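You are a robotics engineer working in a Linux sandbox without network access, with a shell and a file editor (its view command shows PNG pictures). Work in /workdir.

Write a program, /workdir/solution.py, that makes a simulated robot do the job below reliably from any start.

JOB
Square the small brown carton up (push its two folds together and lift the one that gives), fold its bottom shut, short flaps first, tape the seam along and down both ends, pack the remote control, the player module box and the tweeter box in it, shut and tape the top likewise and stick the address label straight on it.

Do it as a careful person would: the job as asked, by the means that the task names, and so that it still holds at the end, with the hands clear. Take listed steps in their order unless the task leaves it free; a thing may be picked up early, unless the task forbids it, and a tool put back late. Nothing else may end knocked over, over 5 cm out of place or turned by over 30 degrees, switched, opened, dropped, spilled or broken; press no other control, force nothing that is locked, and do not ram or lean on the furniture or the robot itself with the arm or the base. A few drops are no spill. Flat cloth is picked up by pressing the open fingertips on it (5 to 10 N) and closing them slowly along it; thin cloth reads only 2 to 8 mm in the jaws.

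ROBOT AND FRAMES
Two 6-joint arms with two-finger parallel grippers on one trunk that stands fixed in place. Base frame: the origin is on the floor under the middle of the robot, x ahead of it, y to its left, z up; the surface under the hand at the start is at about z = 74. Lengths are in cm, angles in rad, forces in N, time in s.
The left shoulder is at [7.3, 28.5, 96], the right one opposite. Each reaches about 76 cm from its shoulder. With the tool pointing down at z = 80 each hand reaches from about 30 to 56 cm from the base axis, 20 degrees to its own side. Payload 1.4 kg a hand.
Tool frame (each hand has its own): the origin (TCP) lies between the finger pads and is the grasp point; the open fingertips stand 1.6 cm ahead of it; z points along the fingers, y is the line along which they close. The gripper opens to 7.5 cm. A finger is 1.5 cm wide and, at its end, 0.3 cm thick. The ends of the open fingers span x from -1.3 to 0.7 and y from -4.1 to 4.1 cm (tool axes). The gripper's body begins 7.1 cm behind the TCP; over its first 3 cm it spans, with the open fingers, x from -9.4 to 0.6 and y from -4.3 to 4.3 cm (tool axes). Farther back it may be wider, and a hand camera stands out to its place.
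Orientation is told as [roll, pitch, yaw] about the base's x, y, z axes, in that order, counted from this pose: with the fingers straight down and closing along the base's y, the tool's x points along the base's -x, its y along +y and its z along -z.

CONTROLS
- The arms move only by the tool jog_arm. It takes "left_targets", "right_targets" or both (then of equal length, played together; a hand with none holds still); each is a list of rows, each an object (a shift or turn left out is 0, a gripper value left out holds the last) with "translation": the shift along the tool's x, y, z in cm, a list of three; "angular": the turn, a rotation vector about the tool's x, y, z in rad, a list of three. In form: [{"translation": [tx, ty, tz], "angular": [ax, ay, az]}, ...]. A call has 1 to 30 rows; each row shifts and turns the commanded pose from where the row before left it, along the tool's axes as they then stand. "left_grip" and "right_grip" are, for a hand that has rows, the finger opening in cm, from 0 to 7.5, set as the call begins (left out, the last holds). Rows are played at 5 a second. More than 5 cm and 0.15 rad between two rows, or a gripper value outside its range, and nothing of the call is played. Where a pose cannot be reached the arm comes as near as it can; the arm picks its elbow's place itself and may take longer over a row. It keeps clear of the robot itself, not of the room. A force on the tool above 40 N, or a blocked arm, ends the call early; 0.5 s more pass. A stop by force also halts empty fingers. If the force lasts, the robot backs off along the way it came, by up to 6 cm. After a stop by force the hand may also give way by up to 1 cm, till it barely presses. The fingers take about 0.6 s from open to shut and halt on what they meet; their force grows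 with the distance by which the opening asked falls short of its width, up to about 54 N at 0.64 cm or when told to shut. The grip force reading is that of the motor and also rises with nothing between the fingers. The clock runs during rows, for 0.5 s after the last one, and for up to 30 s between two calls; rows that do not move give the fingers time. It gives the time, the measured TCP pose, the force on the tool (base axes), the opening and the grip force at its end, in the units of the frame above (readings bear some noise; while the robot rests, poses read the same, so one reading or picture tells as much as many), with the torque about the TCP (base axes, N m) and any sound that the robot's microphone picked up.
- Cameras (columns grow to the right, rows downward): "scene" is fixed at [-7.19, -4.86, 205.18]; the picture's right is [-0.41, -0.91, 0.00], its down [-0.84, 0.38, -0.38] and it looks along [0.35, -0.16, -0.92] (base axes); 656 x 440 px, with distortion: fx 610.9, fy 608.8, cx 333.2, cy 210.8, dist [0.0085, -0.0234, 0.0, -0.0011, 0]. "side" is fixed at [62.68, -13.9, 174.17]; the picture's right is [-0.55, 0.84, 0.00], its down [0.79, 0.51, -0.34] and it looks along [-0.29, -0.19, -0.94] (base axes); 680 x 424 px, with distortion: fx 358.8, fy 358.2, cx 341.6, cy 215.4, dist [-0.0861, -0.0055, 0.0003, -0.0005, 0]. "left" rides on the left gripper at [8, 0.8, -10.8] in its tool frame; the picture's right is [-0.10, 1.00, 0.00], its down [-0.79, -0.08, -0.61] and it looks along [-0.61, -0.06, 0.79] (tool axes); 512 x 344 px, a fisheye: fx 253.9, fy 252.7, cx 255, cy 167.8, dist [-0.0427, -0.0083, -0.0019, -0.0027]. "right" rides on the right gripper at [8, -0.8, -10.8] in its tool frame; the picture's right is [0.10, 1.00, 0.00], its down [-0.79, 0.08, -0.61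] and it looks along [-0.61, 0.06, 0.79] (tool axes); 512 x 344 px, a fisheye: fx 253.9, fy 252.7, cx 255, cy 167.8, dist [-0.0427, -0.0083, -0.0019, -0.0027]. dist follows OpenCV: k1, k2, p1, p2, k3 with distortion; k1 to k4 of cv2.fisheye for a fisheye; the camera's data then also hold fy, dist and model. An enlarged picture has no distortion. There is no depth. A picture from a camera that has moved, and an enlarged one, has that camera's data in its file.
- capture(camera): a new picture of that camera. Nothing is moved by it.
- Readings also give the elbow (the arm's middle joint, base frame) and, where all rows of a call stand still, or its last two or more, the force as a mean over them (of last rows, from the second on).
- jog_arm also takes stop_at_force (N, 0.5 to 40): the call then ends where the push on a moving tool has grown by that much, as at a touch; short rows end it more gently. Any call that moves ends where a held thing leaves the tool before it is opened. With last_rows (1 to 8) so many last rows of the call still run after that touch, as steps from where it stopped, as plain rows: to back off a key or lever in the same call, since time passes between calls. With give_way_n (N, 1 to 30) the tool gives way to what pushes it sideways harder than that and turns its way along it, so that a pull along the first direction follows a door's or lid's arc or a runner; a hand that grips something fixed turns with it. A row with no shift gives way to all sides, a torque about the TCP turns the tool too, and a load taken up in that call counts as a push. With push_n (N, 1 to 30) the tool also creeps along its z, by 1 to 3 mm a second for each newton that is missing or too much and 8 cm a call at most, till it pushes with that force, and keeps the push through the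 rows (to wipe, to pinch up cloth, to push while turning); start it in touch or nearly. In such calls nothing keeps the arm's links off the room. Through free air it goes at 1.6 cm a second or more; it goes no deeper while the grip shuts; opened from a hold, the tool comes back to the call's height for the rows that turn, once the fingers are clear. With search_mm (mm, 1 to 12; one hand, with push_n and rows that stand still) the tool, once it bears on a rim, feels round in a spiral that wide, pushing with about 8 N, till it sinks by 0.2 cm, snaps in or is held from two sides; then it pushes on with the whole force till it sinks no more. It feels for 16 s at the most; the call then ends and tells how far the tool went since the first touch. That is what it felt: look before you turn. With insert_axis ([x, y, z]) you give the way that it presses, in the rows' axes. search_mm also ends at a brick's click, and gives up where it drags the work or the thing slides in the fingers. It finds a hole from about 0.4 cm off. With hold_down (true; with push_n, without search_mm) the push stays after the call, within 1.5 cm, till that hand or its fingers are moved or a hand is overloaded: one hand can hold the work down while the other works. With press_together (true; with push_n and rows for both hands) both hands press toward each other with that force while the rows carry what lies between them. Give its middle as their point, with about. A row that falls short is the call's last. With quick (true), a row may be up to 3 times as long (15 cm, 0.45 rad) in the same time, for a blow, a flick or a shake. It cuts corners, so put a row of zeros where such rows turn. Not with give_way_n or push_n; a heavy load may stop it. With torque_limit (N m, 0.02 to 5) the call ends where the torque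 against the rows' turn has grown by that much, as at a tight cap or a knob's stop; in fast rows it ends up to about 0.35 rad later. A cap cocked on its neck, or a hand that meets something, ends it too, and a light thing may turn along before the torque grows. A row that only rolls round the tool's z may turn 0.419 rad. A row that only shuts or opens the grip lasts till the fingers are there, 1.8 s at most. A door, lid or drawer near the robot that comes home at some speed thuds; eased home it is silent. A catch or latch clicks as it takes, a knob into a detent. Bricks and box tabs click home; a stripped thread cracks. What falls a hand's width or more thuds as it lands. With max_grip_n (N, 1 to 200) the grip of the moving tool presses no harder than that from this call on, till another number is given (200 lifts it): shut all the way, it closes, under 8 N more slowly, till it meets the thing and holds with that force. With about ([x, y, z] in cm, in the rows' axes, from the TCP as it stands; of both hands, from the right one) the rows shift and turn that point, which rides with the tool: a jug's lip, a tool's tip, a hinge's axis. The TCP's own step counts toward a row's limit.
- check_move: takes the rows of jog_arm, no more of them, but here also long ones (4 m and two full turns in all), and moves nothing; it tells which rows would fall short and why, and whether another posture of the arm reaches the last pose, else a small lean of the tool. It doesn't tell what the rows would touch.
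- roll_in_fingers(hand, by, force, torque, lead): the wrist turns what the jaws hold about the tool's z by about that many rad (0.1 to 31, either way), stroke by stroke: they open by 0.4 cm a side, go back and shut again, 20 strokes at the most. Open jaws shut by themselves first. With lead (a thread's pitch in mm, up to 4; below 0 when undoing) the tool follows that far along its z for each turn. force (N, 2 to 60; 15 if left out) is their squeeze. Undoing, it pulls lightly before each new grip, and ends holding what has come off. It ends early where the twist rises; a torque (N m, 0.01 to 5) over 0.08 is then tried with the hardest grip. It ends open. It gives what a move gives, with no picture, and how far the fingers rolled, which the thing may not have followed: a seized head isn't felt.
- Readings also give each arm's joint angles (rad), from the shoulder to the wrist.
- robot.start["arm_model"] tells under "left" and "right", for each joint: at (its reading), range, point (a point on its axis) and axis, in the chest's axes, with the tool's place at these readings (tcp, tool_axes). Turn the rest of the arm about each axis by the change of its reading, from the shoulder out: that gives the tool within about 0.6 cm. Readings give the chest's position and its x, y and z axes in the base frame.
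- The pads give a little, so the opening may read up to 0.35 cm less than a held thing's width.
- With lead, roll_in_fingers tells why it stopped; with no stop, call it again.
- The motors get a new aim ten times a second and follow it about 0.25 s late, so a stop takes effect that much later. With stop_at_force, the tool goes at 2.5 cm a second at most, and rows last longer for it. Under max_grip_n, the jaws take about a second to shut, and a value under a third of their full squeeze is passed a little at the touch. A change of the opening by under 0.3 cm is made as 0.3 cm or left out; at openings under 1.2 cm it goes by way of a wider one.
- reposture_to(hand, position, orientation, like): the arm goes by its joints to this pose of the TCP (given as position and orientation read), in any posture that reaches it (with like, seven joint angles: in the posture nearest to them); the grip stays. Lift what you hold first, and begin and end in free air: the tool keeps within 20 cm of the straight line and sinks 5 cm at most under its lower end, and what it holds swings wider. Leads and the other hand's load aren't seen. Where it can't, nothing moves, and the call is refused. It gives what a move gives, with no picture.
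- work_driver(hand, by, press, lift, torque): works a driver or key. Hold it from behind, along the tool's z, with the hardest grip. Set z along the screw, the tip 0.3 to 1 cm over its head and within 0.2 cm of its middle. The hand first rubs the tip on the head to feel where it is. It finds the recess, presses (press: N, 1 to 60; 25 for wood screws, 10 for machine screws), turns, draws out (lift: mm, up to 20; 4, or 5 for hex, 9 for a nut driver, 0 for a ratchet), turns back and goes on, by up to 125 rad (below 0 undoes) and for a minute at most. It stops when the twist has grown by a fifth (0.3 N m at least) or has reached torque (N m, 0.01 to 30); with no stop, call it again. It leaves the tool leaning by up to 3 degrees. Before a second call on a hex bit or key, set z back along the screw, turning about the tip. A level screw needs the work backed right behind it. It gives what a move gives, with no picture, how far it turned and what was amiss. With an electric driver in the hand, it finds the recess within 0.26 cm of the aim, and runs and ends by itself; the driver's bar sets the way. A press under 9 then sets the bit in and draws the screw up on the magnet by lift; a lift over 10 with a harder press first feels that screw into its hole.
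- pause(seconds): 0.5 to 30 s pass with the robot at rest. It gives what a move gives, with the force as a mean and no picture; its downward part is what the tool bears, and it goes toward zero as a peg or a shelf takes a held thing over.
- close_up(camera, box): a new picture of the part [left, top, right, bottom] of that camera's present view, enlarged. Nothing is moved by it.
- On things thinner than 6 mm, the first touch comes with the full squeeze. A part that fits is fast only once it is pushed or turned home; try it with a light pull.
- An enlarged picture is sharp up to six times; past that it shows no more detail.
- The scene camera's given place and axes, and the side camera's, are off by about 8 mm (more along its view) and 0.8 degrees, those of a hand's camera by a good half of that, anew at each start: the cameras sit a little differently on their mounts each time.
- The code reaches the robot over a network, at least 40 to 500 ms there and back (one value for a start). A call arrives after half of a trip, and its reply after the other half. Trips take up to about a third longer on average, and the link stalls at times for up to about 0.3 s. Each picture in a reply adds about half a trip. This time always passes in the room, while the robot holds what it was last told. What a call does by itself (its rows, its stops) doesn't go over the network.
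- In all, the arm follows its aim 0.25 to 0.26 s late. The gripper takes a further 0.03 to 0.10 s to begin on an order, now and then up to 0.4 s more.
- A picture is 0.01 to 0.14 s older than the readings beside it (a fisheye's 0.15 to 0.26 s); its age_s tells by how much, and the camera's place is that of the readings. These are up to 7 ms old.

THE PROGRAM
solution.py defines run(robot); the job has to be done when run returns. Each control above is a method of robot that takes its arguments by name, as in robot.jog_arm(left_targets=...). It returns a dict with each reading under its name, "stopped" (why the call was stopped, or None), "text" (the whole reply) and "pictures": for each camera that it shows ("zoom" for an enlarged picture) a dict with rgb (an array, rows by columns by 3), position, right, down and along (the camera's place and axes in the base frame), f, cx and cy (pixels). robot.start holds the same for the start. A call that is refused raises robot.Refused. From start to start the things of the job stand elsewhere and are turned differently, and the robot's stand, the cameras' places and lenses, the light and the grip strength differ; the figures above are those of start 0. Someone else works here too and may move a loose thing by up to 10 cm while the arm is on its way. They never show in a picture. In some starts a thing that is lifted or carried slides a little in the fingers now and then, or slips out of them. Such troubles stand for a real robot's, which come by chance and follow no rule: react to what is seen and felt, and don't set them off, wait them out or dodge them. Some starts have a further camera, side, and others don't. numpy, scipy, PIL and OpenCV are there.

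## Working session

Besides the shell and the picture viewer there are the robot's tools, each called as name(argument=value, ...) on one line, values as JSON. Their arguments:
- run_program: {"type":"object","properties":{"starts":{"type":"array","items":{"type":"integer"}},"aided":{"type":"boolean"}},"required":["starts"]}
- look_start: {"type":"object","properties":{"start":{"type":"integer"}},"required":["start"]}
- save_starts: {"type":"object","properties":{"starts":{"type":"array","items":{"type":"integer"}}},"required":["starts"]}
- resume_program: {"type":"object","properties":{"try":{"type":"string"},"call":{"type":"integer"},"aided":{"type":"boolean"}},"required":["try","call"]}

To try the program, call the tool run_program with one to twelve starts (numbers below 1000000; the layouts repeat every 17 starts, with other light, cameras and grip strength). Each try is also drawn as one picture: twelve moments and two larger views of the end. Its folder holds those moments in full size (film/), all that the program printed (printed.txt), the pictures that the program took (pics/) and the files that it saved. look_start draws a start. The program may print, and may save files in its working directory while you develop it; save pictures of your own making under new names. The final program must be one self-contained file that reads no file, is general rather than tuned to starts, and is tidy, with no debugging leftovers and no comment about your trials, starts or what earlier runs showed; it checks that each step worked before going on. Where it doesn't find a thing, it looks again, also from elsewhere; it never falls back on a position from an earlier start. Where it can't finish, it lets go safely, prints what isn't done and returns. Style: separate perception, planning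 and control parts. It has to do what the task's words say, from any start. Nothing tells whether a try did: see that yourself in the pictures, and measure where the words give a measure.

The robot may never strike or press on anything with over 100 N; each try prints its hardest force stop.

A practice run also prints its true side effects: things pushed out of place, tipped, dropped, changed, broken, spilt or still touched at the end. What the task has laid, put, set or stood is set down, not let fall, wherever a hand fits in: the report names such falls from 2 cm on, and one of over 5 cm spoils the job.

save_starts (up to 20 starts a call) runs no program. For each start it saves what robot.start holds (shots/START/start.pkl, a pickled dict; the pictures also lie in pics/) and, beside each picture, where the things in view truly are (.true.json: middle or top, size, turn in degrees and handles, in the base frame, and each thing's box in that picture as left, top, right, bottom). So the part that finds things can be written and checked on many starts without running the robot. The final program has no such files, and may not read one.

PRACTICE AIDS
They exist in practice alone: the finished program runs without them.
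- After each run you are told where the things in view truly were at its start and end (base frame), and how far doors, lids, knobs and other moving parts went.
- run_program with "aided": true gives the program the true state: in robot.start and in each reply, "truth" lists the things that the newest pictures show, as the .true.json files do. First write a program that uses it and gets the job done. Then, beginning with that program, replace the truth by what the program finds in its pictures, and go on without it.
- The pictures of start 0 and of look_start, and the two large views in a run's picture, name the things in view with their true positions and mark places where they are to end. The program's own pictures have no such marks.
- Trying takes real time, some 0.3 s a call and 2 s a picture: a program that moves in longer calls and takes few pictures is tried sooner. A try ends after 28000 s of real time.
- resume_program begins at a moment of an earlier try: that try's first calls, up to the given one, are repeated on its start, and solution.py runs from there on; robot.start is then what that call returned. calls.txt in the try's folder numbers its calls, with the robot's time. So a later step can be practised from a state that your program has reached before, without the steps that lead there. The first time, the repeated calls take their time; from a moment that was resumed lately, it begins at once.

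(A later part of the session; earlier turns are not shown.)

run_program(starts=[0,2,3,4,5,7,12,14,15,16], aided=true)

```text
start 0: the program ran to its end; ended at 2554 s after 1864 calls; force stops 0; side effects: none; picture: runs/065_start0/film.png
truly, at the start (base frame, cm): small brown carton middle [29.0, -20.1, 74.2], turned -108.0 degrees; remote control middle [52.7, -26.6, 74.9], turned 166.0 degrees; small brown carton inside top [25.0, -18.8, 81.3], turned -108.0 degrees; player module box middle [52.0, -10.0, 75.4], turned 14.0 degrees; tweeter box middle [40.9, -7.2, 75.8], turned -176.0 degrees; address label middle [69.0, -8.2, 81.5], turned -141.0 degrees; small brown carton back wall middle [24.6, -33.4, 75.1], turned to 178.0 degrees (shut 90.0, open 0.0); small brown carton back top flap middle [32.6, -36.0, 75.1], turned to 0.0 degrees (shut 90.0, open 0.0); small brown carton back bottom flap middle [16.6, -30.7, 75.1], turned to 0.0 degrees (shut 90.0, open 0.0); small brown carton left bottom flap middle [22.3, -14.7, 74.8], turned to 0.0 degrees (shut 90.0, open 0.0); small brown carton left wall middle [29.9, -17.2, 74.8], turned to 2.0 degrees (shut 90.0, open 0.0); small brown carton front top flap middle [36.9, -22.7, 74.2], turned to 0.0 degrees (shut 90.0, open 0.0); small brown carton front bottom flap middle [21.0, -17.5, 74.2], turned to 0.0 degrees (shut 90.0, open 0.0); small brown carton left top flap middle [37.5, -19.7, 74.8], turned to 0.0 degrees (shut 90.0, open 0.0); red tape gun middle [14.3, -51.4, 76.9], turned -26.0 degrees; carton leaflet middle [56.1, -52.1, 87.3], turned -128.0 degrees
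truly, at the end (base frame, cm): small brown carton middle [48.3, -15.6, 85.9], turned 90.0 degrees; remote control middle [62.9, -21.4, 74.9], turned 59.0 degrees; small brown carton inside top [41.1, -15.5, 90.1], turned 90.0 degrees; player module box middle [36.4, -50.8, 75.4], turned -121.0 degrees; tweeter box middle [48.5, 8.5, 75.8], turned -151.0 degrees; address label middle [69.0, -8.2, 81.5], turned -141.0 degrees; red tape gun middle [21.6, -54.7, 76.9], turned -11.0 degrees; small brown carton right bottom flap middle [41.0, -8.6, 90.3], turned to 90.0 degrees (shut 90.0, open 0.0); small brown carton right wall middle [41.2, -5.0, 85.9], turned to 87.2 degrees (shut 90.0, open 0.0); small brown carton back bottom flap middle [37.5, -14.9, 90.7], turned to 90.3 degrees (shut 90.0, open 0.0); small brown carton front bottom flap middle [44.7, -15.6, 90.7], turned to 90.3 degrees (shut 90.0, open 0.0); small brown carton right top flap middle [41.2, -5.0, 77.9], turned to -0.1 degrees (shut 90.0, open 0.0); small brown carton back wall middle [33.9, -14.8, 85.9], turned to 92.8 degrees (shut 90.0, open 0.0); small brown carton left bottom flap middle [41.2, -21.8, 90.3], turned to 90.0 degrees (shut 90.0, open 0.0); small brown carton front top flap middle [48.2, -15.6, 77.5], turned to 1.6 degrees (shut 90.0, open 0.0); small brown carton back top flap middle [33.9, -14.8, 77.5], turned to 0.0 degrees (shut 90.0, open 0.0)
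truly, parts that move: small brown carton back wall turns from 90 (shut) to 0 (open) degrees: 178 at the start, 45 to 178 on the way, 92.8 at the end; small brown carton back top flap turns from 90 (shut) to 0 (open) degrees: 0 at the start, -1.3 to 6.7 on the way, 0 at the end; small brown carton back bottom flap turns from 90 (shut) to 0 (open) degrees: 0 at the start, -12.6 to 90.4 on the way, 90.3 at the end; small brown carton left bottom flap turns from 90 (shut) to 0 (open) degrees: 0 at the start, 0 to 125.2 on the way, 90 at the end; small brown carton left wall turns from 90 (shut) to 0 (open) degrees: 2 at the start, 2 to 135 on the way, 87.2 at the end; small brown carton front top flap turns from 90 (shut) to 0 (open) degrees: 0 at the start, -1.5 to 3.9 on the way, 1.6 at the end; small brown carton front bottom flap turns from 90 (shut) to 0 (open) degrees: 0 at the start, 0 to 90.4 on the way, 90.3 at the end; small brown carton left top flap turns from 90 (shut) to 0 (open) degrees: 0 at the start, 0 to 0 on the way, 0 at the end

start 2: the program ran to its end; ended at 924 s after 802 calls; force stops 0; side effects: none; picture: runs/065_start2/film.png
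truly, at the start (base frame, cm): small brown carton middle [25.4, 3.5, 74.2], turned -82.0 degrees; remote control middle [48.9, 15.4, 74.9], turned 88.0 degrees; small brown carton inside top [21.2, 2.8, 81.3], turned -82.0 degrees; player module box middle [38.6, 40.5, 75.4], turned 109.0 degrees; tweeter box middle [31.4, 21.9, 75.8], turned 38.0 degrees; address label middle [48.4, 37.5, 81.5], turned -86.0 degrees; small brown carton left wall middle [25.0, 6.4, 74.8], turned to 2.0 degrees (shut 90.0, open 0.0); small brown carton left top flap middle [32.9, 7.6, 74.8], turned to 0.0 degrees (shut 90.0, open 0.0); small brown carton front top flap middle [33.7, 4.7, 74.2], turned to 0.0 degrees (shut 90.0, open 0.0); small brown carton left bottom flap middle [17.1, 5.3, 74.8], turned to 0.0 degrees (shut 90.0, open 0.0); small brown carton front bottom flap middle [17.1, 2.2, 74.2], turned to 0.0 degrees (shut 90.0, open 0.0); small brown carton back wall middle [27.4, -10.4, 75.1], turned to 178.0 degrees (shut 90.0, open 0.0); small brown carton back top flap middle [35.7, -9.2, 75.1], turned to 0.0 degrees (shut 90.0, open 0.0); small brown carton back bottom flap middle [19.2, -11.6, 75.1], turned to 0.0 degrees (shut 90.0, open 0.0); label feeder middle [51.7, 37.7, 77.7], turned -86.0 degrees; red tape gun middle [35.4, -36.9, 76.9], turned 6.0 degrees
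truly, at the end (base frame, cm): small brown carton middle [32.8, -14.2, 79.0], turned 91.0 degrees; remote control middle [41.0, -13.5, 75.7], turned -176.0 degrees; small brown carton inside top [40.0, -14.1, 74.8], turned 91.0 degrees; player module box middle [44.5, -12.5, 77.3], turned 91.0 degrees; tweeter box middle [35.8, -9.6, 76.5], turned -88.0 degrees; address label middle [48.4, 37.5, 81.5], turned -86.0 degrees; small brown carton left top flap middle [40.2, -24.1, 87.0], turned to 0.5 degrees (shut 90.0, open 0.0); small brown carton left wall middle [40.2, -24.1, 79.0], turned to 88.9 degrees (shut 90.0, open 0.0); small brown carton front top flap middle [36.3, -14.1, 84.6], turned to 76.4 degrees (shut 90.0, open 0.0); small brown carton left bottom flap middle [40.1, -20.6, 74.6], turned to 89.9 degrees (shut 90.0, open 0.0); red tape gun middle [39.5, -49.5, 76.9], turned 16.0 degrees; small brown carton front bottom flap middle [36.4, -14.1, 74.2], turned to 90.2 degrees (shut 90.0, open 0.0); small brown carton back top flap middle [47.3, -13.7, 87.4], turned to -1.9 degrees (shut 90.0, open 0.0); small brown carton back wall middle [47.2, -13.7, 79.0], turned to 91.1 degrees (shut 90.0, open 0.0); small brown carton right top flap middle [39.8, -3.8, 87.0], turned to -0.0 degrees (shut 90.0, open 0.0); small brown carton right bottom flap middle [39.9, -7.3, 74.6], turned to 89.9 degrees (shut 90.0, open 0.0)
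truly, parts that move: small brown carton left wall turns from 90 (shut) to 0 (open) degrees: 2 at the start, 2 to 135 on the way, 88.9 at the end; small brown carton left top flap turns from 90 (shut) to 0 (open) degrees: 0 at the start, 0 to 0.5 on the way, 0.5 at the end; small brown carton front top flap turns from 90 (shut) to 0 (open) degrees: 0 at the start, -0.6 to 141.1 on the way, 76.4 at the end; small brown carton left bottom flap turns from 90 (shut) to 0 (open) degrees: 0 at the start, 0 to 131.1 on the way, 89.9 at the end; small brown carton front bottom flap turns from 90 (shut) to 0 (open) degrees: 0 at the start, -0.4 to 90.4 on the way, 90.2 at the end; small brown carton back wall turns from 90 (shut) to 0 (open) degrees: 178 at the start, 45 to 178 on the way, 91.1 at the end; small brown carton back top flap turns from 90 (shut) to 0 (open) degrees: 0 at the start, -13.3 to 10.9 on the way, -1.9 at the end; small brown carton back bottom flap turns from 90 (shut) to 0 (open) degrees: 0 at the start, -10.5 to 90.4 on the way, 90.2 at the end

start 3: the program ran to its end; ended at 1437 s after 828 calls; force stops 1, the hardest at 40 N; side effects: pk carton left top is still touched; pk carton right top is still touched; picture: runs/065_start3/film.png
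truly, at the start (base frame, cm): small brown carton middle [31.3, -29.7, 74.2], turned -128.0 degrees; remote control middle [50.2, -2.2, 74.9], turned 154.0 degrees; small brown carton inside top [28.0, -27.2, 81.3], turned -128.0 degrees; player module box middle [51.5, -24.2, 75.4], turned -39.0 degrees; tweeter box middle [37.8, -10.9, 75.8], turned -35.0 degrees; address label middle [62.4, -16.9, 81.5], turned -120.0 degrees; small brown carton left wall middle [33.1, -27.3, 74.8], turned to 2.0 degrees (shut 90.0, open 0.0); small brown carton left top flap middle [39.5, -32.2, 74.8], turned to 0.0 degrees (shut 90.0, open 0.0); small brown carton front top flap middle [37.9, -34.8, 74.2], turned to 0.0 degrees (shut 90.0, open 0.0); small brown carton back wall middle [22.8, -40.8, 75.1], turned to 178.0 degrees (shut 90.0, open 0.0); small brown carton left bottom flap middle [26.8, -22.5, 74.8], turned to 0.0 degrees (shut 90.0, open 0.0); small brown carton front bottom flap middle [24.6, -24.6, 74.2], turned to 0.0 degrees (shut 90.0, open 0.0); small brown carton back top flap middle [29.4, -45.9, 75.1], turned to 0.0 degrees (shut 90.0, open 0.0); small brown carton back bottom flap middle [16.1, -35.7, 75.1], turned to 0.0 degrees (shut 90.0, open 0.0); carton leaflet middle [55.5, -58.3, 87.3], turned -134.0 degrees; label feeder middle [65.2, -18.5, 77.7], turned -120.0 degrees
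truly, at the end (base frame, cm): small brown carton middle [38.6, -19.7, 79.0], turned 79.0 degrees; remote control middle [40.2, -23.4, 75.7], turned 168.0 degrees; small brown carton inside top [45.6, -21.1, 74.8], turned 79.0 degrees; player module box middle [49.6, -26.3, 76.1], turned -101.0 degrees; tweeter box middle [44.0, -27.7, 77.5], turned 168.0 degrees; address label middle [62.4, -16.9, 81.5], turned -120.0 degrees; small brown carton right wall middle [47.6, -11.0, 79.0], turned to 88.9 degrees (shut 90.0, open 0.0); small brown carton left top flap middle [43.7, -30.8, 87.0], turned to 2.4 degrees (shut 90.0, open 0.0); small brown carton right bottom flap middle [47.0, -14.5, 74.5], turned to 89.7 degrees (shut 90.0, open 0.0); small brown carton right top flap middle [47.6, -11.1, 87.0], turned to 1.4 degrees (shut 90.0, open 0.0); small brown carton left wall middle [43.7, -31.0, 79.0], turned to 88.9 degrees (shut 90.0, open 0.0); small brown carton front bottom flap middle [42.1, -20.4, 74.2], turned to 90.0 degrees (shut 90.0, open 0.0); small brown carton back bottom flap middle [49.2, -21.5, 74.2], turned to 90.0 degrees (shut 90.0, open 0.0); small brown carton front top flap middle [39.5, -19.9, 87.2], turned to 15.3 degrees (shut 90.0, open 0.0); small brown carton back wall middle [52.7, -22.2, 79.0], turned to 91.1 degrees (shut 90.0, open 0.0); small brown carton left bottom flap middle [44.3, -27.4, 74.5], turned to 89.7 degrees (shut 90.0, open 0.0)
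truly, parts that move: small brown carton left wall turns from 90 (shut) to 0 (open) degrees: 2 at the start, 2 to 135 on the way, 88.9 at the end; small brown carton left top flap turns from 90 (shut) to 0 (open) degrees: 0 at the start, 0 to 2.5 on the way, 2.4 at the end; small brown carton front top flap turns from 90 (shut) to 0 (open) degrees: 0 at the start, -1.6 to 15.5 on the way, 15.3 at the end; small brown carton back wall turns from 90 (shut) to 0 (open) degrees: 178 at the start, 45 to 178 on the way, 91.1 at the end; small brown carton left bottom flap turns from 90 (shut) to 0 (open) degrees: 0 at the start, 0 to 126 on the way, 89.7 at the end; small brown carton front bottom flap turns from 90 (shut) to 0 (open) degrees: 0 at the start, -0.6 to 90.3 on the way, 90 at the end; small brown carton back top flap turns from 90 (shut) to 0 (open) degrees: 0 at the start, -11.4 to 8.2 on the way, -0.1 at the end; small brown carton back bottom flap turns from 90 (shut) to 0 (open) degrees: 0 at the start, -10.2 to 90.4 on the way, 90 at the end

start 4: the program ran to its end; ended at 1557 s after 1135 calls; force stops 2, the hardest at 62 N; side effects: pk carton is still touched; picture: runs/065_start4/film.png
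truly, at the start (base frame, cm): small brown carton middle [39.6, -22.9, 74.2], turned -128.0 degrees; remote control middle [50.0, 3.1, 74.9], turned -156.0 degrees; small brown carton inside top [36.3, -20.4, 81.3], turned -128.0 degrees; player module box middle [59.2, 7.9, 75.4], turned -39.0 degrees; tweeter box middle [36.0, -0.9, 75.8], turned -93.0 degrees; address label middle [64.8, -4.7, 81.5], turned -103.0 degrees; small brown carton back bottom flap middle [24.5, -28.9, 75.1], turned to 0.0 degrees (shut 90.0, open 0.0); small brown carton back wall middle [31.1, -34.0, 75.1], turned to 178.0 degrees (shut 90.0, open 0.0); small brown carton front bottom flap middle [33.0, -17.8, 74.2], turned to 0.0 degrees (shut 90.0, open 0.0); small brown carton left bottom flap middle [35.2, -15.7, 74.8], turned to 0.0 degrees (shut 90.0, open 0.0); small brown carton left wall middle [41.5, -20.6, 74.8], turned to 2.0 degrees (shut 90.0, open 0.0); small brown carton back top flap middle [37.8, -39.1, 75.1], turned to 0.0 degrees (shut 90.0, open 0.0); small brown carton front top flap middle [46.3, -28.1, 74.2], turned to 0.0 degrees (shut 90.0, open 0.0); small brown carton left top flap middle [47.8, -25.4, 74.8], turned to 0.0 degrees (shut 90.0, open 0.0); carton leaflet middle [58.2, -46.1, 87.3], turned -136.0 degrees; red tape gun middle [9.5, -55.9, 76.9], turned -15.0 degrees
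truly, at the end (base frame, cm): small brown carton middle [25.1, 1.8, 83.8], turned 33.0 degrees; remote control middle [31.4, -5.8, 78.8], turned -57.0 degrees; player module box middle [33.2, -4.6, 80.2], turned 33.0 degrees; tweeter box middle [31.9, 0.3, 78.2], turned 33.0 degrees; address label middle [64.8, -4.7, 81.5], turned -103.0 degrees; small brown carton front top flap middle [29.3, 0.3, 87.5], turned to 92.9 degrees (shut 90.0, open 0.0); small brown carton left top flap middle [26.0, -6.1, 96.2], turned to -1.2 degrees (shut 90.0, open 0.0); small brown carton right top flap middle [39.3, 2.5, 84.7], turned to 13.2 degrees (shut 90.0, open 0.0); small brown carton back top flap middle [37.1, -7.5, 90.5], turned to -0.5 degrees (shut 90.0, open 0.0); small brown carton left wall middle [22.1, -8.6, 89.7], turned to 89.5 degrees (shut 90.0, open 0.0); small brown carton left bottom flap middle [22.3, -8.5, 84.0], turned to 89.7 degrees (shut 90.0, open 0.0); small brown carton back wall middle [33.0, -10.2, 83.7], turned to 90.5 degrees (shut 90.0, open 0.0); small brown carton right wall middle [36.0, 0.3, 77.8], turned to 89.5 degrees (shut 90.0, open 0.0); small brown carton front bottom flap middle [24.6, -2.7, 79.9], turned to 89.9 degrees (shut 90.0, open 0.0); small brown carton right bottom flap middle [31.4, -2.7, 76.3], turned to 89.7 degrees (shut 90.0, open 0.0); small brown carton back bottom flap middle [28.7, -8.7, 79.8], turned to 89.9 degrees (shut 90.0, open 0.0)
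truly, parts that move: small brown carton back bottom flap turns from 90 (shut) to 0 (open) degrees: 0 at the start, -11.6 to 90.4 on the way, 89.9 at the end; small brown carton back wall turns from 90 (shut) to 0 (open) degrees: 178 at the start, 45 to 178 on the way, 90.5 at the end; small brown carton front bottom flap turns from 90 (shut) to 0 (open) degrees: 0 at the start, -0.1 to 90.4 on the way, 89.9 at the end; small brown carton left bottom flap turns from 90 (shut) to 0 (open) degrees: 0 at the start, 0 to 130 on the way, 89.7 at the end; small brown carton left wall turns from 90 (shut) to 0 (open) degrees: 2 at the start, 2 to 135 on the way, 89.5 at the end; small brown carton back top flap turns from 90 (shut) to 0 (open) degrees: 0 at the start, -10.9 to 4.3 on the way, -0.5 at the end; small brown carton front top flap turns from 90 (shut) to 0 (open) degrees: 0 at the start, -1.1 to 163.6 on the way, 92.9 at the end; small brown carton left top flap turns from 90 (shut) to 0 (open) degrees: 0 at the start, -1.2 to 12.9 on the way, -1.2 at the end

start 5: the program ran to its end; ended at 226 s after 181 calls; force stops 0; side effects: none; picture: runs/065_start5/film.png
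truly, at the start (base frame, cm): remote control middle [47.7, -1.6, 74.9], turned 30.0 degrees; small brown carton inside top [29.1, -7.1, 81.3], turned -149.0 degrees; player module box middle [47.4, 18.5, 75.4], turned -122.0 degrees; tweeter box middle [51.8, 6.7, 75.8], turned -21.0 degrees; address label middle [66.7, 1.8, 81.5], turned -153.0 degrees; small brown carton left top flap middle [38.0, -16.0, 74.8], turned to 0.0 degrees (shut 90.0, open 0.0); small brown carton front top flap middle [35.6, -17.8, 74.2], turned to 0.0 degrees (shut 90.0, open 0.0); small brown carton left wall middle [33.9, -9.1, 74.8], turned to 2.0 degrees (shut 90.0, open 0.0); small brown carton back top flap middle [23.7, -25.1, 75.1], turned to 0.0 degrees (shut 90.0, open 0.0); small brown carton left bottom flap middle [29.7, -2.3, 74.8], turned to 0.0 degrees (shut 90.0, open 0.0); small brown carton back wall middle [19.3, -17.9, 75.1], turned to 178.0 degrees (shut 90.0, open 0.0); carton leaflet middle [50.0, -35.8, 87.3], turned -128.0 degrees; small brown carton front bottom flap middle [27.0, -3.5, 74.2], turned to 0.0 degrees (shut 90.0, open 0.0); small brown carton back bottom flap middle [15.0, -10.7, 75.1], turned to 0.0 degrees (shut 90.0, open 0.0); label feeder middle [68.2, -1.1, 77.7], turned -153.0 degrees; red tape gun middle [17.7, -56.2, 76.9], turned -21.0 degrees
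truly, at the end (base frame, cm): small brown carton middle [41.1, -2.6, 74.2], turned -124.0 degrees; remote control middle [23.9, -38.7, 74.9], turned 120.0 degrees; small brown carton inside top [37.6, -0.3, 81.3], turned -124.0 degrees; player module box middle [47.4, 18.5, 75.4], turned -122.0 degrees; tweeter box middle [56.6, 18.0, 75.8], turned 60.0 degrees; address label middle [66.7, 1.8, 81.5], turned -153.0 degrees; small brown carton left wall middle [42.8, -0.1, 74.8], turned to 2.0 degrees (shut 90.0, open 0.0); small brown carton left bottom flap middle [36.1, 4.4, 74.8], turned to 0.0 degrees (shut 90.0, open 0.0); small brown carton right wall middle [31.6, -16.7, 74.4], turned to 2.0 degrees (shut 90.0, open 0.0); small brown carton front bottom flap middle [34.1, 2.1, 74.2], turned to 0.0 degrees (shut 90.0, open 0.0); small brown carton back wall middle [33.3, -14.2, 75.1], turned to 178.0 degrees (shut 90.0, open 0.0); small brown carton right bottom flap middle [25.0, -12.3, 74.4], turned to -0.0 degrees (shut 90.0, open 0.0); small brown carton left top flap middle [49.4, -4.6, 74.8], turned to 0.0 degrees (shut 90.0, open 0.0); small brown carton back top flap middle [40.3, -18.9, 75.0], turned to 0.5 degrees (shut 90.0, open 0.0); small brown carton back bottom flap middle [26.3, -9.5, 75.1], turned to 0.0 degrees (shut 90.0, open 0.0); small brown carton front top flap middle [48.1, -7.3, 74.2], turned to 0.0 degrees (shut 90.0, open 0.0)
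truly, parts that move: small brown carton left top flap turns from 90 (shut) to 0 (open) degrees: 0 at the start, 0 to 0 on the way, 0 at the end; small brown carton front top flap turns from 90 (shut) to 0 (open) degrees: 0 at the start, 0 to 0 on the way, 0 at the end; small brown carton left wall turns from 90 (shut) to 0 (open) degrees: 2 at the start, 2 to 2 on the way, 2 at the end; small brown carton back top flap turns from 90 (shut) to 0 (open) degrees: 0 at the start, 0 to 0.6 on the way, 0.5 at the end; small brown carton left bottom flap turns from 90 (shut) to 0 (open) degrees: 0 at the start, 0 to 0 on the way, 0 at the end; small brown carton back wall turns from 90 (shut) to 0 (open) degrees: 178 at the start, 178 to 178 on the way, 178 at the end; small brown carton front bottom flap turns from 90 (shut) to 0 (open) degrees: 0 at the start, 0 to 0 on the way, 0 at the end; small brown carton back bottom flap turns from 90 (shut) to 0 (open) degrees: 0 at the start, 0 to 0 on the way, 0 at the end

start 7: the program ran to its end; ended at 373 s after 304 calls; force stops 0; side effects: none; picture: runs/065_start7/film.png
truly, at the start (base frame, cm): small brown carton middle [23.8, -21.7, 74.2], turned -123.0 degrees; remote control middle [48.5, -17.2, 74.9], turned -143.0 degrees; small brown carton inside top [20.3, -19.4, 81.3], turned -123.0 degrees; player module box middle [49.4, 7.7, 75.4], turned -43.0 degrees; tweeter box middle [33.3, -6.3, 75.8], turned 35.0 degrees; address label middle [52.7, -6.1, 81.5], turned -136.0 degrees; small brown carton left top flap middle [32.2, -23.6, 74.8], turned to 0.0 degrees (shut 90.0, open 0.0); small brown carton front top flap middle [30.9, -26.3, 74.2], turned to 0.0 degrees (shut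 90.0, open 0.0); carton leaflet middle [50.6, -45.7, 87.3], turned -127.0 degrees; small brown carton left wall middle [25.5, -19.2, 74.8], turned to 2.0 degrees (shut 90.0, open 0.0); small brown carton back top flap middle [23.2, -38.0, 75.1], turned to 0.0 degrees (shut 90.0, open 0.0); small brown carton left bottom flap middle [18.8, -14.9, 74.8], turned to 0.0 degrees (shut 90.0, open 0.0); small brown carton front bottom flap middle [16.8, -17.2, 74.2], turned to 0.0 degrees (shut 90.0, open 0.0); small brown carton back wall middle [16.2, -33.5, 75.1], turned to 178.0 degrees (shut 90.0, open 0.0); label feeder middle [55.0, -8.5, 77.7], turned -136.0 degrees; small brown carton back bottom flap middle [9.2, -28.9, 75.1], turned to 0.0 degrees (shut 90.0, open 0.0)
truly, at the end (base frame, cm): small brown carton middle [33.1, -19.8, 85.9], turned -91.0 degrees; remote control middle [26.6, -50.0, 74.9], turned 148.0 degrees; small brown carton inside top [40.3, -19.9, 90.1], turned -91.0 degrees; player module box middle [49.4, 7.7, 75.4], turned -43.0 degrees; tweeter box middle [41.5, 18.1, 75.8], turned 60.0 degrees; address label middle [52.7, -6.1, 81.5], turned -136.0 degrees; small brown carton front bottom flap middle [33.2, -19.8, 94.3], turned to 2.0 degrees (shut 90.0, open 0.0); small brown carton left bottom flap middle [40.4, -13.1, 91.8], turned to 65.2 degrees (shut 90.0, open 0.0); small brown carton right bottom flap middle [40.2, -27.1, 92.1], turned to 60.5 degrees (shut 90.0, open 0.0); small brown carton left wall middle [40.5, -9.9, 85.9], turned to 89.1 degrees (shut 90.0, open 0.0); small brown carton back bottom flap middle [47.5, -20.3, 94.3], turned to 0.1 degrees (shut 90.0, open 0.0); small brown carton right wall middle [40.1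, -30.2, 85.9], turned to 89.1 degrees (shut 90.0, open 0.0); small brown carton back wall middle [47.5, -20.3, 85.9], turned to 90.9 degrees (shut 90.0, open 0.0); small brown carton left top flap middle [40.5, -9.9, 77.9], turned to 0.0 degrees (shut 90.0, open 0.0); small brown carton front top flap middle [33.2, -19.8, 77.5], turned to 1.2 degrees (shut 90.0, open 0.0); small brown carton back top flap middle [47.4, -20.3, 77.5], turned to 1.3 degrees (shut 90.0, open 0.0)
truly, parts that move: small brown carton left top flap turns from 90 (shut) to 0 (open) degrees: 0 at the start, 0 to 0 on the way, 0 at the end; small brown carton front top flap turns from 90 (shut) to 0 (open) degrees: 0 at the start, 0 to 3.1 on the way, 1.2 at the end; small brown carton left wall turns from 90 (shut) to 0 (open) degrees: 2 at the start, 2 to 135 on the way, 89.1 at the end; small brown carton back top flap turns from 90 (shut) to 0 (open) degrees: 0 at the start, -0.1 to 13.7 on the way, 1.3 at the end; small brown carton left bottom flap turns from 90 (shut) to 0 (open) degrees: 0 at the start, -0.5 to 126.1 on the way, 65.2 at the end; small brown carton front bottom flap turns from 90 (shut) to 0 (open) degrees: 0 at the start, -0.7 to 14.9 on the way, 2 at the end; small brown carton back wall turns from 90 (shut) to 0 (open) degrees: 178 at the start, 45 to 178 on the way, 90.9 at the end; small brown carton back bottom flap turns from 90 (shut) to 0 (open) degrees: 0 at the start, -10.5 to 3.2 on the way, 0.1 at the end

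start 12: the program ran to its end; ended at 752 s after 467 calls; force stops 0; side effects: none; picture: runs/065_start12/film.png
truly, at the start (base frame, cm): remote control middle [46.0, 34.4, 74.9], turned -169.0 degrees; small brown carton inside top [45.6, 2.7, 81.3], turned -110.0 degrees; player module box middle [35.8, 23.0, 75.4], turned 163.0 degrees; tweeter box middle [35.4, 35.7, 75.8], turned 145.0 degrees; address label middle [55.7, 22.3, 81.5], turned -79.0 degrees; small brown carton back bottom flap middle [37.0, -9.1, 75.1], turned to 0.0 degrees (shut 90.0, open 0.0); small brown carton right bottom flap middle [36.4, -12.1, 74.4], turned to -0.0 degrees (shut 90.0, open 0.0); small brown carton front bottom flap middle [41.7, 4.1, 74.2], turned to 0.0 degrees (shut 90.0, open 0.0); small brown carton left bottom flap middle [43.1, 6.8, 74.8], turned to 0.0 degrees (shut 90.0, open 0.0); small brown carton back wall middle [44.9, -11.9, 75.1], turned to 178.0 degrees (shut 90.0, open 0.0); small brown carton left wall middle [50.6, 4.1, 74.8], turned to 2.0 degrees (shut 90.0, open 0.0); label feeder middle [58.9, 22.9, 77.7], turned -79.0 degrees; small brown carton back top flap middle [52.8, -14.7, 75.1], turned to 0.0 degrees (shut 90.0, open 0.0); small brown carton front top flap middle [57.5, -1.5, 74.2], turned to 0.0 degrees (shut 90.0, open 0.0); small brown carton left top flap middle [58.2, 1.4, 74.8], turned to 0.0 degrees (shut 90.0, open 0.0); red tape gun middle [39.8, -39.8, 76.9], turned 7.0 degrees
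truly, at the end (base frame, cm): small brown carton middle [35.3, -15.8, 74.2], turned 90.0 degrees; remote control middle [46.0, 34.4, 74.9], turned -169.0 degrees; small brown carton inside top [39.6, -15.8, 81.3], turned 90.0 degrees; player module box middle [35.8, 23.0, 75.4], turned 163.0 degrees; tweeter box middle [35.4, 35.7, 75.8], turned 145.0 degrees; address label middle [55.7, 22.3, 81.5], turned -79.0 degrees; small brown carton back top flap middle [27.0, -15.8, 88.6], turned to -0.1 degrees (shut 90.0, open 0.0); small brown carton right top flap middle [27.3, -5.6, 81.3], turned to -0.0 degrees (shut 90.0, open 0.0); small brown carton back wall middle [35.3, -15.8, 88.5], turned to 90.2 degrees (shut 90.0, open 0.0); small brown carton left top flap middle [27.4, -26.0, 81.4], turned to 0.1 degrees (shut 90.0, open 0.0); small brown carton front top flap middle [27.0, -15.8, 74.2], turned to 0.9 degrees (shut 90.0, open 0.0); small brown carton right wall middle [35.3, -5.6, 81.4], turned to 89.8 degrees (shut 90.0, open 0.0); small brown carton back bottom flap middle [40.1, -15.8, 85.0], turned to 90.3 degrees (shut 90.0, open 0.0); small brown carton left wall middle [35.4, -26.0, 81.4], turned to 89.8 degrees (shut 90.0, open 0.0); small brown carton right bottom flap middle [39.8, -9.2, 81.4], turned to 90.0 degrees (shut 90.0, open 0.0); small brown carton left bottom flap middle [39.8, -22.4, 81.4], turned to 90.0 degrees (shut 90.0, open 0.0)
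truly, parts that move: small brown carton back bottom flap turns from 90 (shut) to 0 (open) degrees: 0 at the start, -12.2 to 90.4 on the way, 90.3 at the end; small brown carton right bottom flap turns from 90 (shut) to 0 (open) degrees: -0 at the start, -0 to 119.3 on the way, 90 at the end; small brown carton front bottom flap turns from 90 (shut) to 0 (open) degrees: 0 at the start, -0.5 to 90.4 on the way, 90.3 at the end; small brown carton left bottom flap turns from 90 (shut) to 0 (open) degrees: 0 at the start, 0 to 129.7 on the way, 90 at the end; small brown carton back wall turns from 90 (shut) to 0 (open) degrees: 178 at the start, 45 to 178 on the way, 90.2 at the end; small brown carton left wall turns from 90 (shut) to 0 (open) degrees: 2 at the start, 2 to 135 on the way, 89.8 at the end; small brown carton back top flap turns from 90 (shut) to 0 (open) degrees: 0 at the start, -0.6 to 4.4 on the way, -0.1 at the end; small brown carton front top flap turns from 90 (shut) to 0 (open) degrees: 0 at the start, -2.6 to 1.4 on the way, 0.9 at the end

start 14: the program ran to its end; ended at 426 s after 322 calls; force stops 0; side effects: none; picture: runs/065_start14/film.png
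truly, at the start (base frame, cm): small brown carton middle [35.1, -26.9, 74.2], turned -165.0 degrees; remote control middle [44.6, -6.1, 74.9], turned 78.0 degrees; small brown carton inside top [34.0, -22.9, 81.3], turned -165.0 degrees; player module box middle [53.2, 6.9, 75.4], turned 43.0 degrees; tweeter box middle [56.1, -20.3, 75.8], turned 43.0 degrees; address label middle [67.5, -22.5, 81.5], turned -108.0 degrees; small brown carton left wall middle [38.0, -26.1, 74.8], turned to 2.0 degrees (shut 90.0, open 0.0); small brown carton back wall middle [21.6, -30.6, 75.1], turned to 178.0 degrees (shut 90.0, open 0.0); small brown carton left bottom flap middle [35.9, -18.4, 74.8], turned to 0.0 degrees (shut 90.0, open 0.0); small brown carton front bottom flap middle [32.9, -18.9, 74.2], turned to 0.0 degrees (shut 90.0, open 0.0); small brown carton left top flap middle [40.1, -33.9, 74.8], turned to 0.0 degrees (shut 90.0, open 0.0); small brown carton front top flap middle [37.3, -35.0, 74.2], turned to 0.0 degrees (shut 90.0, open 0.0); small brown carton back bottom flap middle [19.4, -22.5, 75.1], turned to 0.0 degrees (shut 90.0, open 0.0); small brown carton back top flap middle [23.8, -38.7, 75.1], turned to 0.0 degrees (shut 90.0, open 0.0); small brown carton right bottom flap middle [16.6, -23.7, 74.4], turned to -0.0 degrees (shut 90.0, open 0.0); carton leaflet middle [52.1, -55.7, 87.3], turned -130.0 degrees
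truly, at the end (base frame, cm): small brown carton middle [34.9, -9.8, 85.9], turned -151.0 degrees; remote control middle [26.8, -54.0, 74.9], turned 150.0 degrees; small brown carton inside top [38.3, -16.1, 90.1], turned -151.0 degrees; player module box middle [53.2, 6.9, 75.4], turned 43.0 degrees; tweeter box middle [59.2, -6.0, 75.8], turned 0.0 degrees; address label middle [67.5, -22.5, 81.5], turned -108.0 degrees; small brown carton right bottom flap middle [28.0, -21.5, 93.9], turned to -0.0 degrees (shut 90.0, open 0.0); small brown carton front bottom flap middle [34.9, -9.8, 94.3], turned to 0.1 degrees (shut 90.0, open 0.0); small brown carton back bottom flap middle [39.0, -23.6, 94.3], turned to 0.1 degrees (shut 90.0, open 0.0); small brown carton right wall middle [28.0, -21.6, 85.9], turned to 77.5 degrees (shut 90.0, open 0.0); small brown carton left bottom flap middle [45.9, -11.9, 93.9], turned to 0.3 degrees (shut 90.0, open 0.0); small brown carton back wall middle [39.0, -23.6, 85.9], turned to 102.5 degrees (shut 90.0, open 0.0); small brown carton right top flap middle [28.0, -21.5, 77.9], turned to -0.0 degrees (shut 90.0, open 0.0); small brown carton left wall middle [45.9, -11.9, 85.9], turned to 77.5 degrees (shut 90.0, open 0.0); small brown carton front top flap middle [34.9, -9.9, 77.5], turned to 1.2 degrees (shut 90.0, open 0.0); small brown carton back top flap middle [39.0, -23.5, 77.5], turned to 0.7 degrees (shut 90.0, open 0.0)
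truly, parts that move: small brown carton left wall turns from 90 (shut) to 0 (open) degrees: 2 at the start, 2 to 135 on the way, 77.5 at the end; small brown carton back wall turns from 90 (shut) to 0 (open) degrees: 178 at the start, 45 to 178 on the way, 102.5 at the end; small brown carton left bottom flap turns from 90 (shut) to 0 (open) degrees: 0 at the start, 0 to 0.4 on the way, 0.3 at the end; small brown carton front bottom flap turns from 90 (shut) to 0 (open) degrees: 0 at the start, 0 to 0.1 on the way, 0.1 at the end; small brown carton left top flap turns from 90 (shut) to 0 (open) degrees: 0 at the start, 0 to 0 on the way, -0 at the end; small brown carton front top flap turns from 90 (shut) to 0 (open) degrees: 0 at the start, 0 to 1.2 on the way, 1.2 at the end; small brown carton back bottom flap turns from 90 (shut) to 0 (open) degrees: 0 at the start, -10.1 to 1.8 on the way, 0.1 at the end; small brown carton back top flap turns from 90 (shut) to 0 (open) degrees: 0 at the start, 0 to 0.7 on the way, 0.7 at the end

start 15: the program ran to its end; ended at 379 s after 254 calls; force stops 0; side effects: none; picture: runs/065_start15/film.png
truly, at the start (base frame, cm): small brown carton middle [25.0, -25.4, 74.2], turned -127.0 degrees; remote control middle [37.1, -13.5, 74.9], turned -136.0 degrees; small brown carton inside top [21.7, -22.8, 81.3], turned -127.0 degrees; player module box middle [29.7, -3.7, 75.4], turned -137.0 degrees; tweeter box middle [42.3, -5.2, 75.8], turned -125.0 degrees; address label middle [49.8, -10.9, 81.5], turned -142.0 degrees; small brown carton left top flap middle [33.2, -27.8, 74.8], turned to 0.0 degrees (shut 90.0, open 0.0); small brown carton front top flap middle [31.7, -30.4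, 74.2], turned to 0.0 degrees (shut 90.0, open 0.0); small brown carton left wall middle [26.8, -23.0, 74.8], turned to 2.0 degrees (shut 90.0, open 0.0); small brown carton back top flap middle [23.3, -41.6, 75.1], turned to 0.0 degrees (shut 90.0, open 0.0); small brown carton back wall middle [16.6, -36.6, 75.1], turned to 178.0 degrees (shut 90.0, open 0.0); small brown carton left bottom flap middle [20.5, -18.2, 74.8], turned to 0.0 degrees (shut 90.0, open 0.0); small brown carton front bottom flap middle [18.3, -20.3, 74.2], turned to 0.0 degrees (shut 90.0, open 0.0); small brown carton back bottom flap middle [9.9, -31.5, 75.1], turned to 0.0 degrees (shut 90.0, open 0.0); carton leaflet middle [31.6, -58.6, 87.3], turned -139.0 degrees; label feeder middle [51.8, -13.5, 77.7], turned -142.0 degrees
truly, at the end (base frame, cm): small brown carton middle [30.0, -8.2, 74.2], turned -97.0 degrees; remote control middle [56.2, -41.8, 74.9], turned -121.0 degrees; small brown carton inside top [25.8, -7.6, 81.3], turned -97.0 degrees; player module box middle [42.2, 10.2, 75.4], turned 122.0 degrees; tweeter box middle [54.3, -30.3, 75.8], turned -151.0 degrees; address label middle [49.8, -10.9, 81.5], turned -142.0 degrees; small brown carton back bottom flap middle [21.6, -7.7, 88.6], turned to -1.3 degrees (shut 90.0, open 0.0); small brown carton left bottom flap middle [23.3, 2.7, 81.4], turned to -1.2 degrees (shut 90.0, open 0.0); small brown carton back wall middle [29.9, -8.7, 88.5], turned to 92.4 degrees (shut 90.0, open 0.0); small brown carton right bottom flap middle [20.8, -17.5, 81.3], turned to 1.2 degrees (shut 90.0, open 0.0); small brown carton front bottom flap middle [21.7, -7.1, 74.2], turned to 1.0 degrees (shut 90.0, open 0.0); small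 brown carton left wall middle [31.2, 1.7, 81.4], turned to 87.6 degrees (shut 90.0, open 0.0); small brown carton right wall middle [28.7, -18.5, 81.4], turned to 87.6 degrees (shut 90.0, open 0.0); small brown carton back top flap middle [38.3, -9.7, 88.6], turned to -0.4 degrees (shut 90.0, open 0.0); small brown carton left top flap middle [39.2, 0.6, 81.4], turned to 1.3 degrees (shut 90.0, open 0.0); small brown carton right top flap middle [36.7, -19.5, 81.3], turned to 0.2 degrees (shut 90.0, open 0.0)
truly, parts that move: small brown carton left top flap turns from 90 (shut) to 0 (open) degrees: 0 at the start, 0 to 1.8 on the way, 1.3 at the end; small brown carton front top flap turns from 90 (shut) to 0 (open) degrees: 0 at the start, 0 to 1.8 on the way, 1.3 at the end; small brown carton left wall turns from 90 (shut) to 0 (open) degrees: 2 at the start, 2 to 135 on the way, 87.6 at the end; small brown carton back top flap turns from 90 (shut) to 0 (open) degrees: 0 at the start, -0.4 to 0.6 on the way, -0.4 at the end; small brown carton back wall turns from 90 (shut) to 0 (open) degrees: 178 at the start, 45 to 178 on the way, 92.4 at the end; small brown carton left bottom flap turns from 90 (shut) to 0 (open) degrees: 0 at the start, -1.2 to 0 on the way, -1.2 at the end; small brown carton front bottom flap turns from 90 (shut) to 0 (open) degrees: 0 at the start, 0 to 1.3 on the way, 1 at the end; small brown carton back bottom flap turns from 90 (shut) to 0 (open) degrees: 0 at the start, -2.2 to 1.4 on the way, -1.3 at the end

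start 16: the program ran to its end; ended at 868 s after 610 calls; force stops 0; side effects: none; picture: runs/065_start16/film.png
truly, at the start (base frame, cm): small brown carton middle [37.8, -23.3, 74.2], turned -136.0 degrees; remote control middle [40.1, -1.9, 74.9], turned 40.0 degrees; small brown carton inside top [34.9, -20.3, 81.3], turned -136.0 degrees; player module box middle [53.9, 10.1, 75.4], turned 80.0 degrees; tweeter box middle [48.0, 0.9, 75.8], turned 153.0 degrees; address label middle [60.7, -3.6, 81.5], turned -117.0 degrees; small brown carton left top flap middle [45.5, -26.9, 74.8], turned to 0.0 degrees (shut 90.0, open 0.0); small brown carton front top flap middle [43.6, -29.3, 74.2], turned to 0.0 degrees (shut 90.0, open 0.0); small brown carton left wall middle [39.9, -21.2, 74.8], turned to 2.0 degrees (shut 90.0, open 0.0); carton leaflet middle [51.7, -44.9, 87.3], turned -139.0 degrees; small brown carton back top flap middle [33.6, -39.1, 75.1], turned to 0.0 degrees (shut 90.0, open 0.0); small brown carton back wall middle [27.8, -33.1, 75.1], turned to 178.0 degrees (shut 90.0, open 0.0); small brown carton left bottom flap middle [34.4, -15.5, 74.8], turned to 0.0 degrees (shut 90.0, open 0.0); small brown carton front bottom flap middle [31.9, -17.3, 74.2], turned to 0.0 degrees (shut 90.0, open 0.0); small brown carton back bottom flap middle [21.9, -27.1, 75.1], turned to 0.0 degrees (shut 90.0, open 0.0); small brown carton right bottom flap middle [20.0, -29.5, 74.4], turned to -0.0 degrees (shut 90.0, open 0.0)
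truly, at the end (base frame, cm): small brown carton middle [31.1, -14.3, 79.0], turned 92.0 degrees; remote control middle [21.3, -5.1, 74.9], turned -33.0 degrees; small brown carton inside top [38.3, -14.0, 74.8], turned 92.0 degrees; player module box middle [56.4, 14.9, 75.4], turned 120.0 degrees; tweeter box middle [44.8, 17.9, 75.8], turned -30.0 degrees; address label middle [60.7, -3.6, 81.5], turned -117.0 degrees; small brown carton front top flap middle [31.1, -14.3, 87.4], turned to 0.2 degrees (shut 90.0, open 0.0); small brown carton right top flap middle [37.9, -3.8, 87.0], turned to 0.5 degrees (shut 90.0, open 0.0); small brown carton right wall middle [37.9, -3.7, 79.0], turned to 88.9 degrees (shut 90.0, open 0.0); small brown carton front bottom flap middle [34.7, -14.2, 74.2], turned to 90.3 degrees (shut 90.0, open 0.0); small brown carton right bottom flap middle [38.1, -7.3, 74.6], turned to 89.9 degrees (shut 90.0, open 0.0); small brown carton back bottom flap middle [41.9, -13.7, 74.2], turned to 90.3 degrees (shut 90.0, open 0.0); small brown carton left bottom flap middle [38.5, -20.5, 74.6], turned to 89.9 degrees (shut 90.0, open 0.0); small brown carton left top flap middle [38.7, -24.1, 87.0], turned to 0.6 degrees (shut 90.0, open 0.0); small brown carton back top flap middle [45.5, -13.5, 87.4], turned to -0.6 degrees (shut 90.0, open 0.0); small brown carton left wall middle [38.7, -24.1, 79.0], turned to 88.9 degrees (shut 90.0, open 0.0)
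truly, parts that move: small brown carton left top flap turns from 90 (shut) to 0 (open) degrees: 0 at the start, 0 to 4.3 on the way, 0.6 at the end; small brown carton front top flap turns from 90 (shut) to 0 (open) degrees: 0 at the start, -3.8 to 3.1 on the way, 0.2 at the end; small brown carton left wall turns from 90 (shut) to 0 (open) degrees: 2 at the start, 2 to 135 on the way, 88.9 at the end; small brown carton back top flap turns from 90 (shut) to 0 (open) degrees: 0 at the start, -10.5 to 19.1 on the way, -0.6 at the end; small brown carton back wall turns from 90 (shut) to 0 (open) degrees: 178 at the start, 45 to 178 on the way, 91.1 at the end; small brown carton left bottom flap turns from 90 (shut) to 0 (open) degrees: 0 at the start, 0 to 130.2 on the way, 89.9 at the end; small brown carton front bottom flap turns from 90 (shut) to 0 (open) degrees: 0 at the start, -0.6 to 90.4 on the way, 90.3 at the end; small brown carton back bottom flap turns from 90 (shut) to 0 (open) degrees: 0 at the start, -13.2 to 90.4 on the way, 90.3 at the end
```

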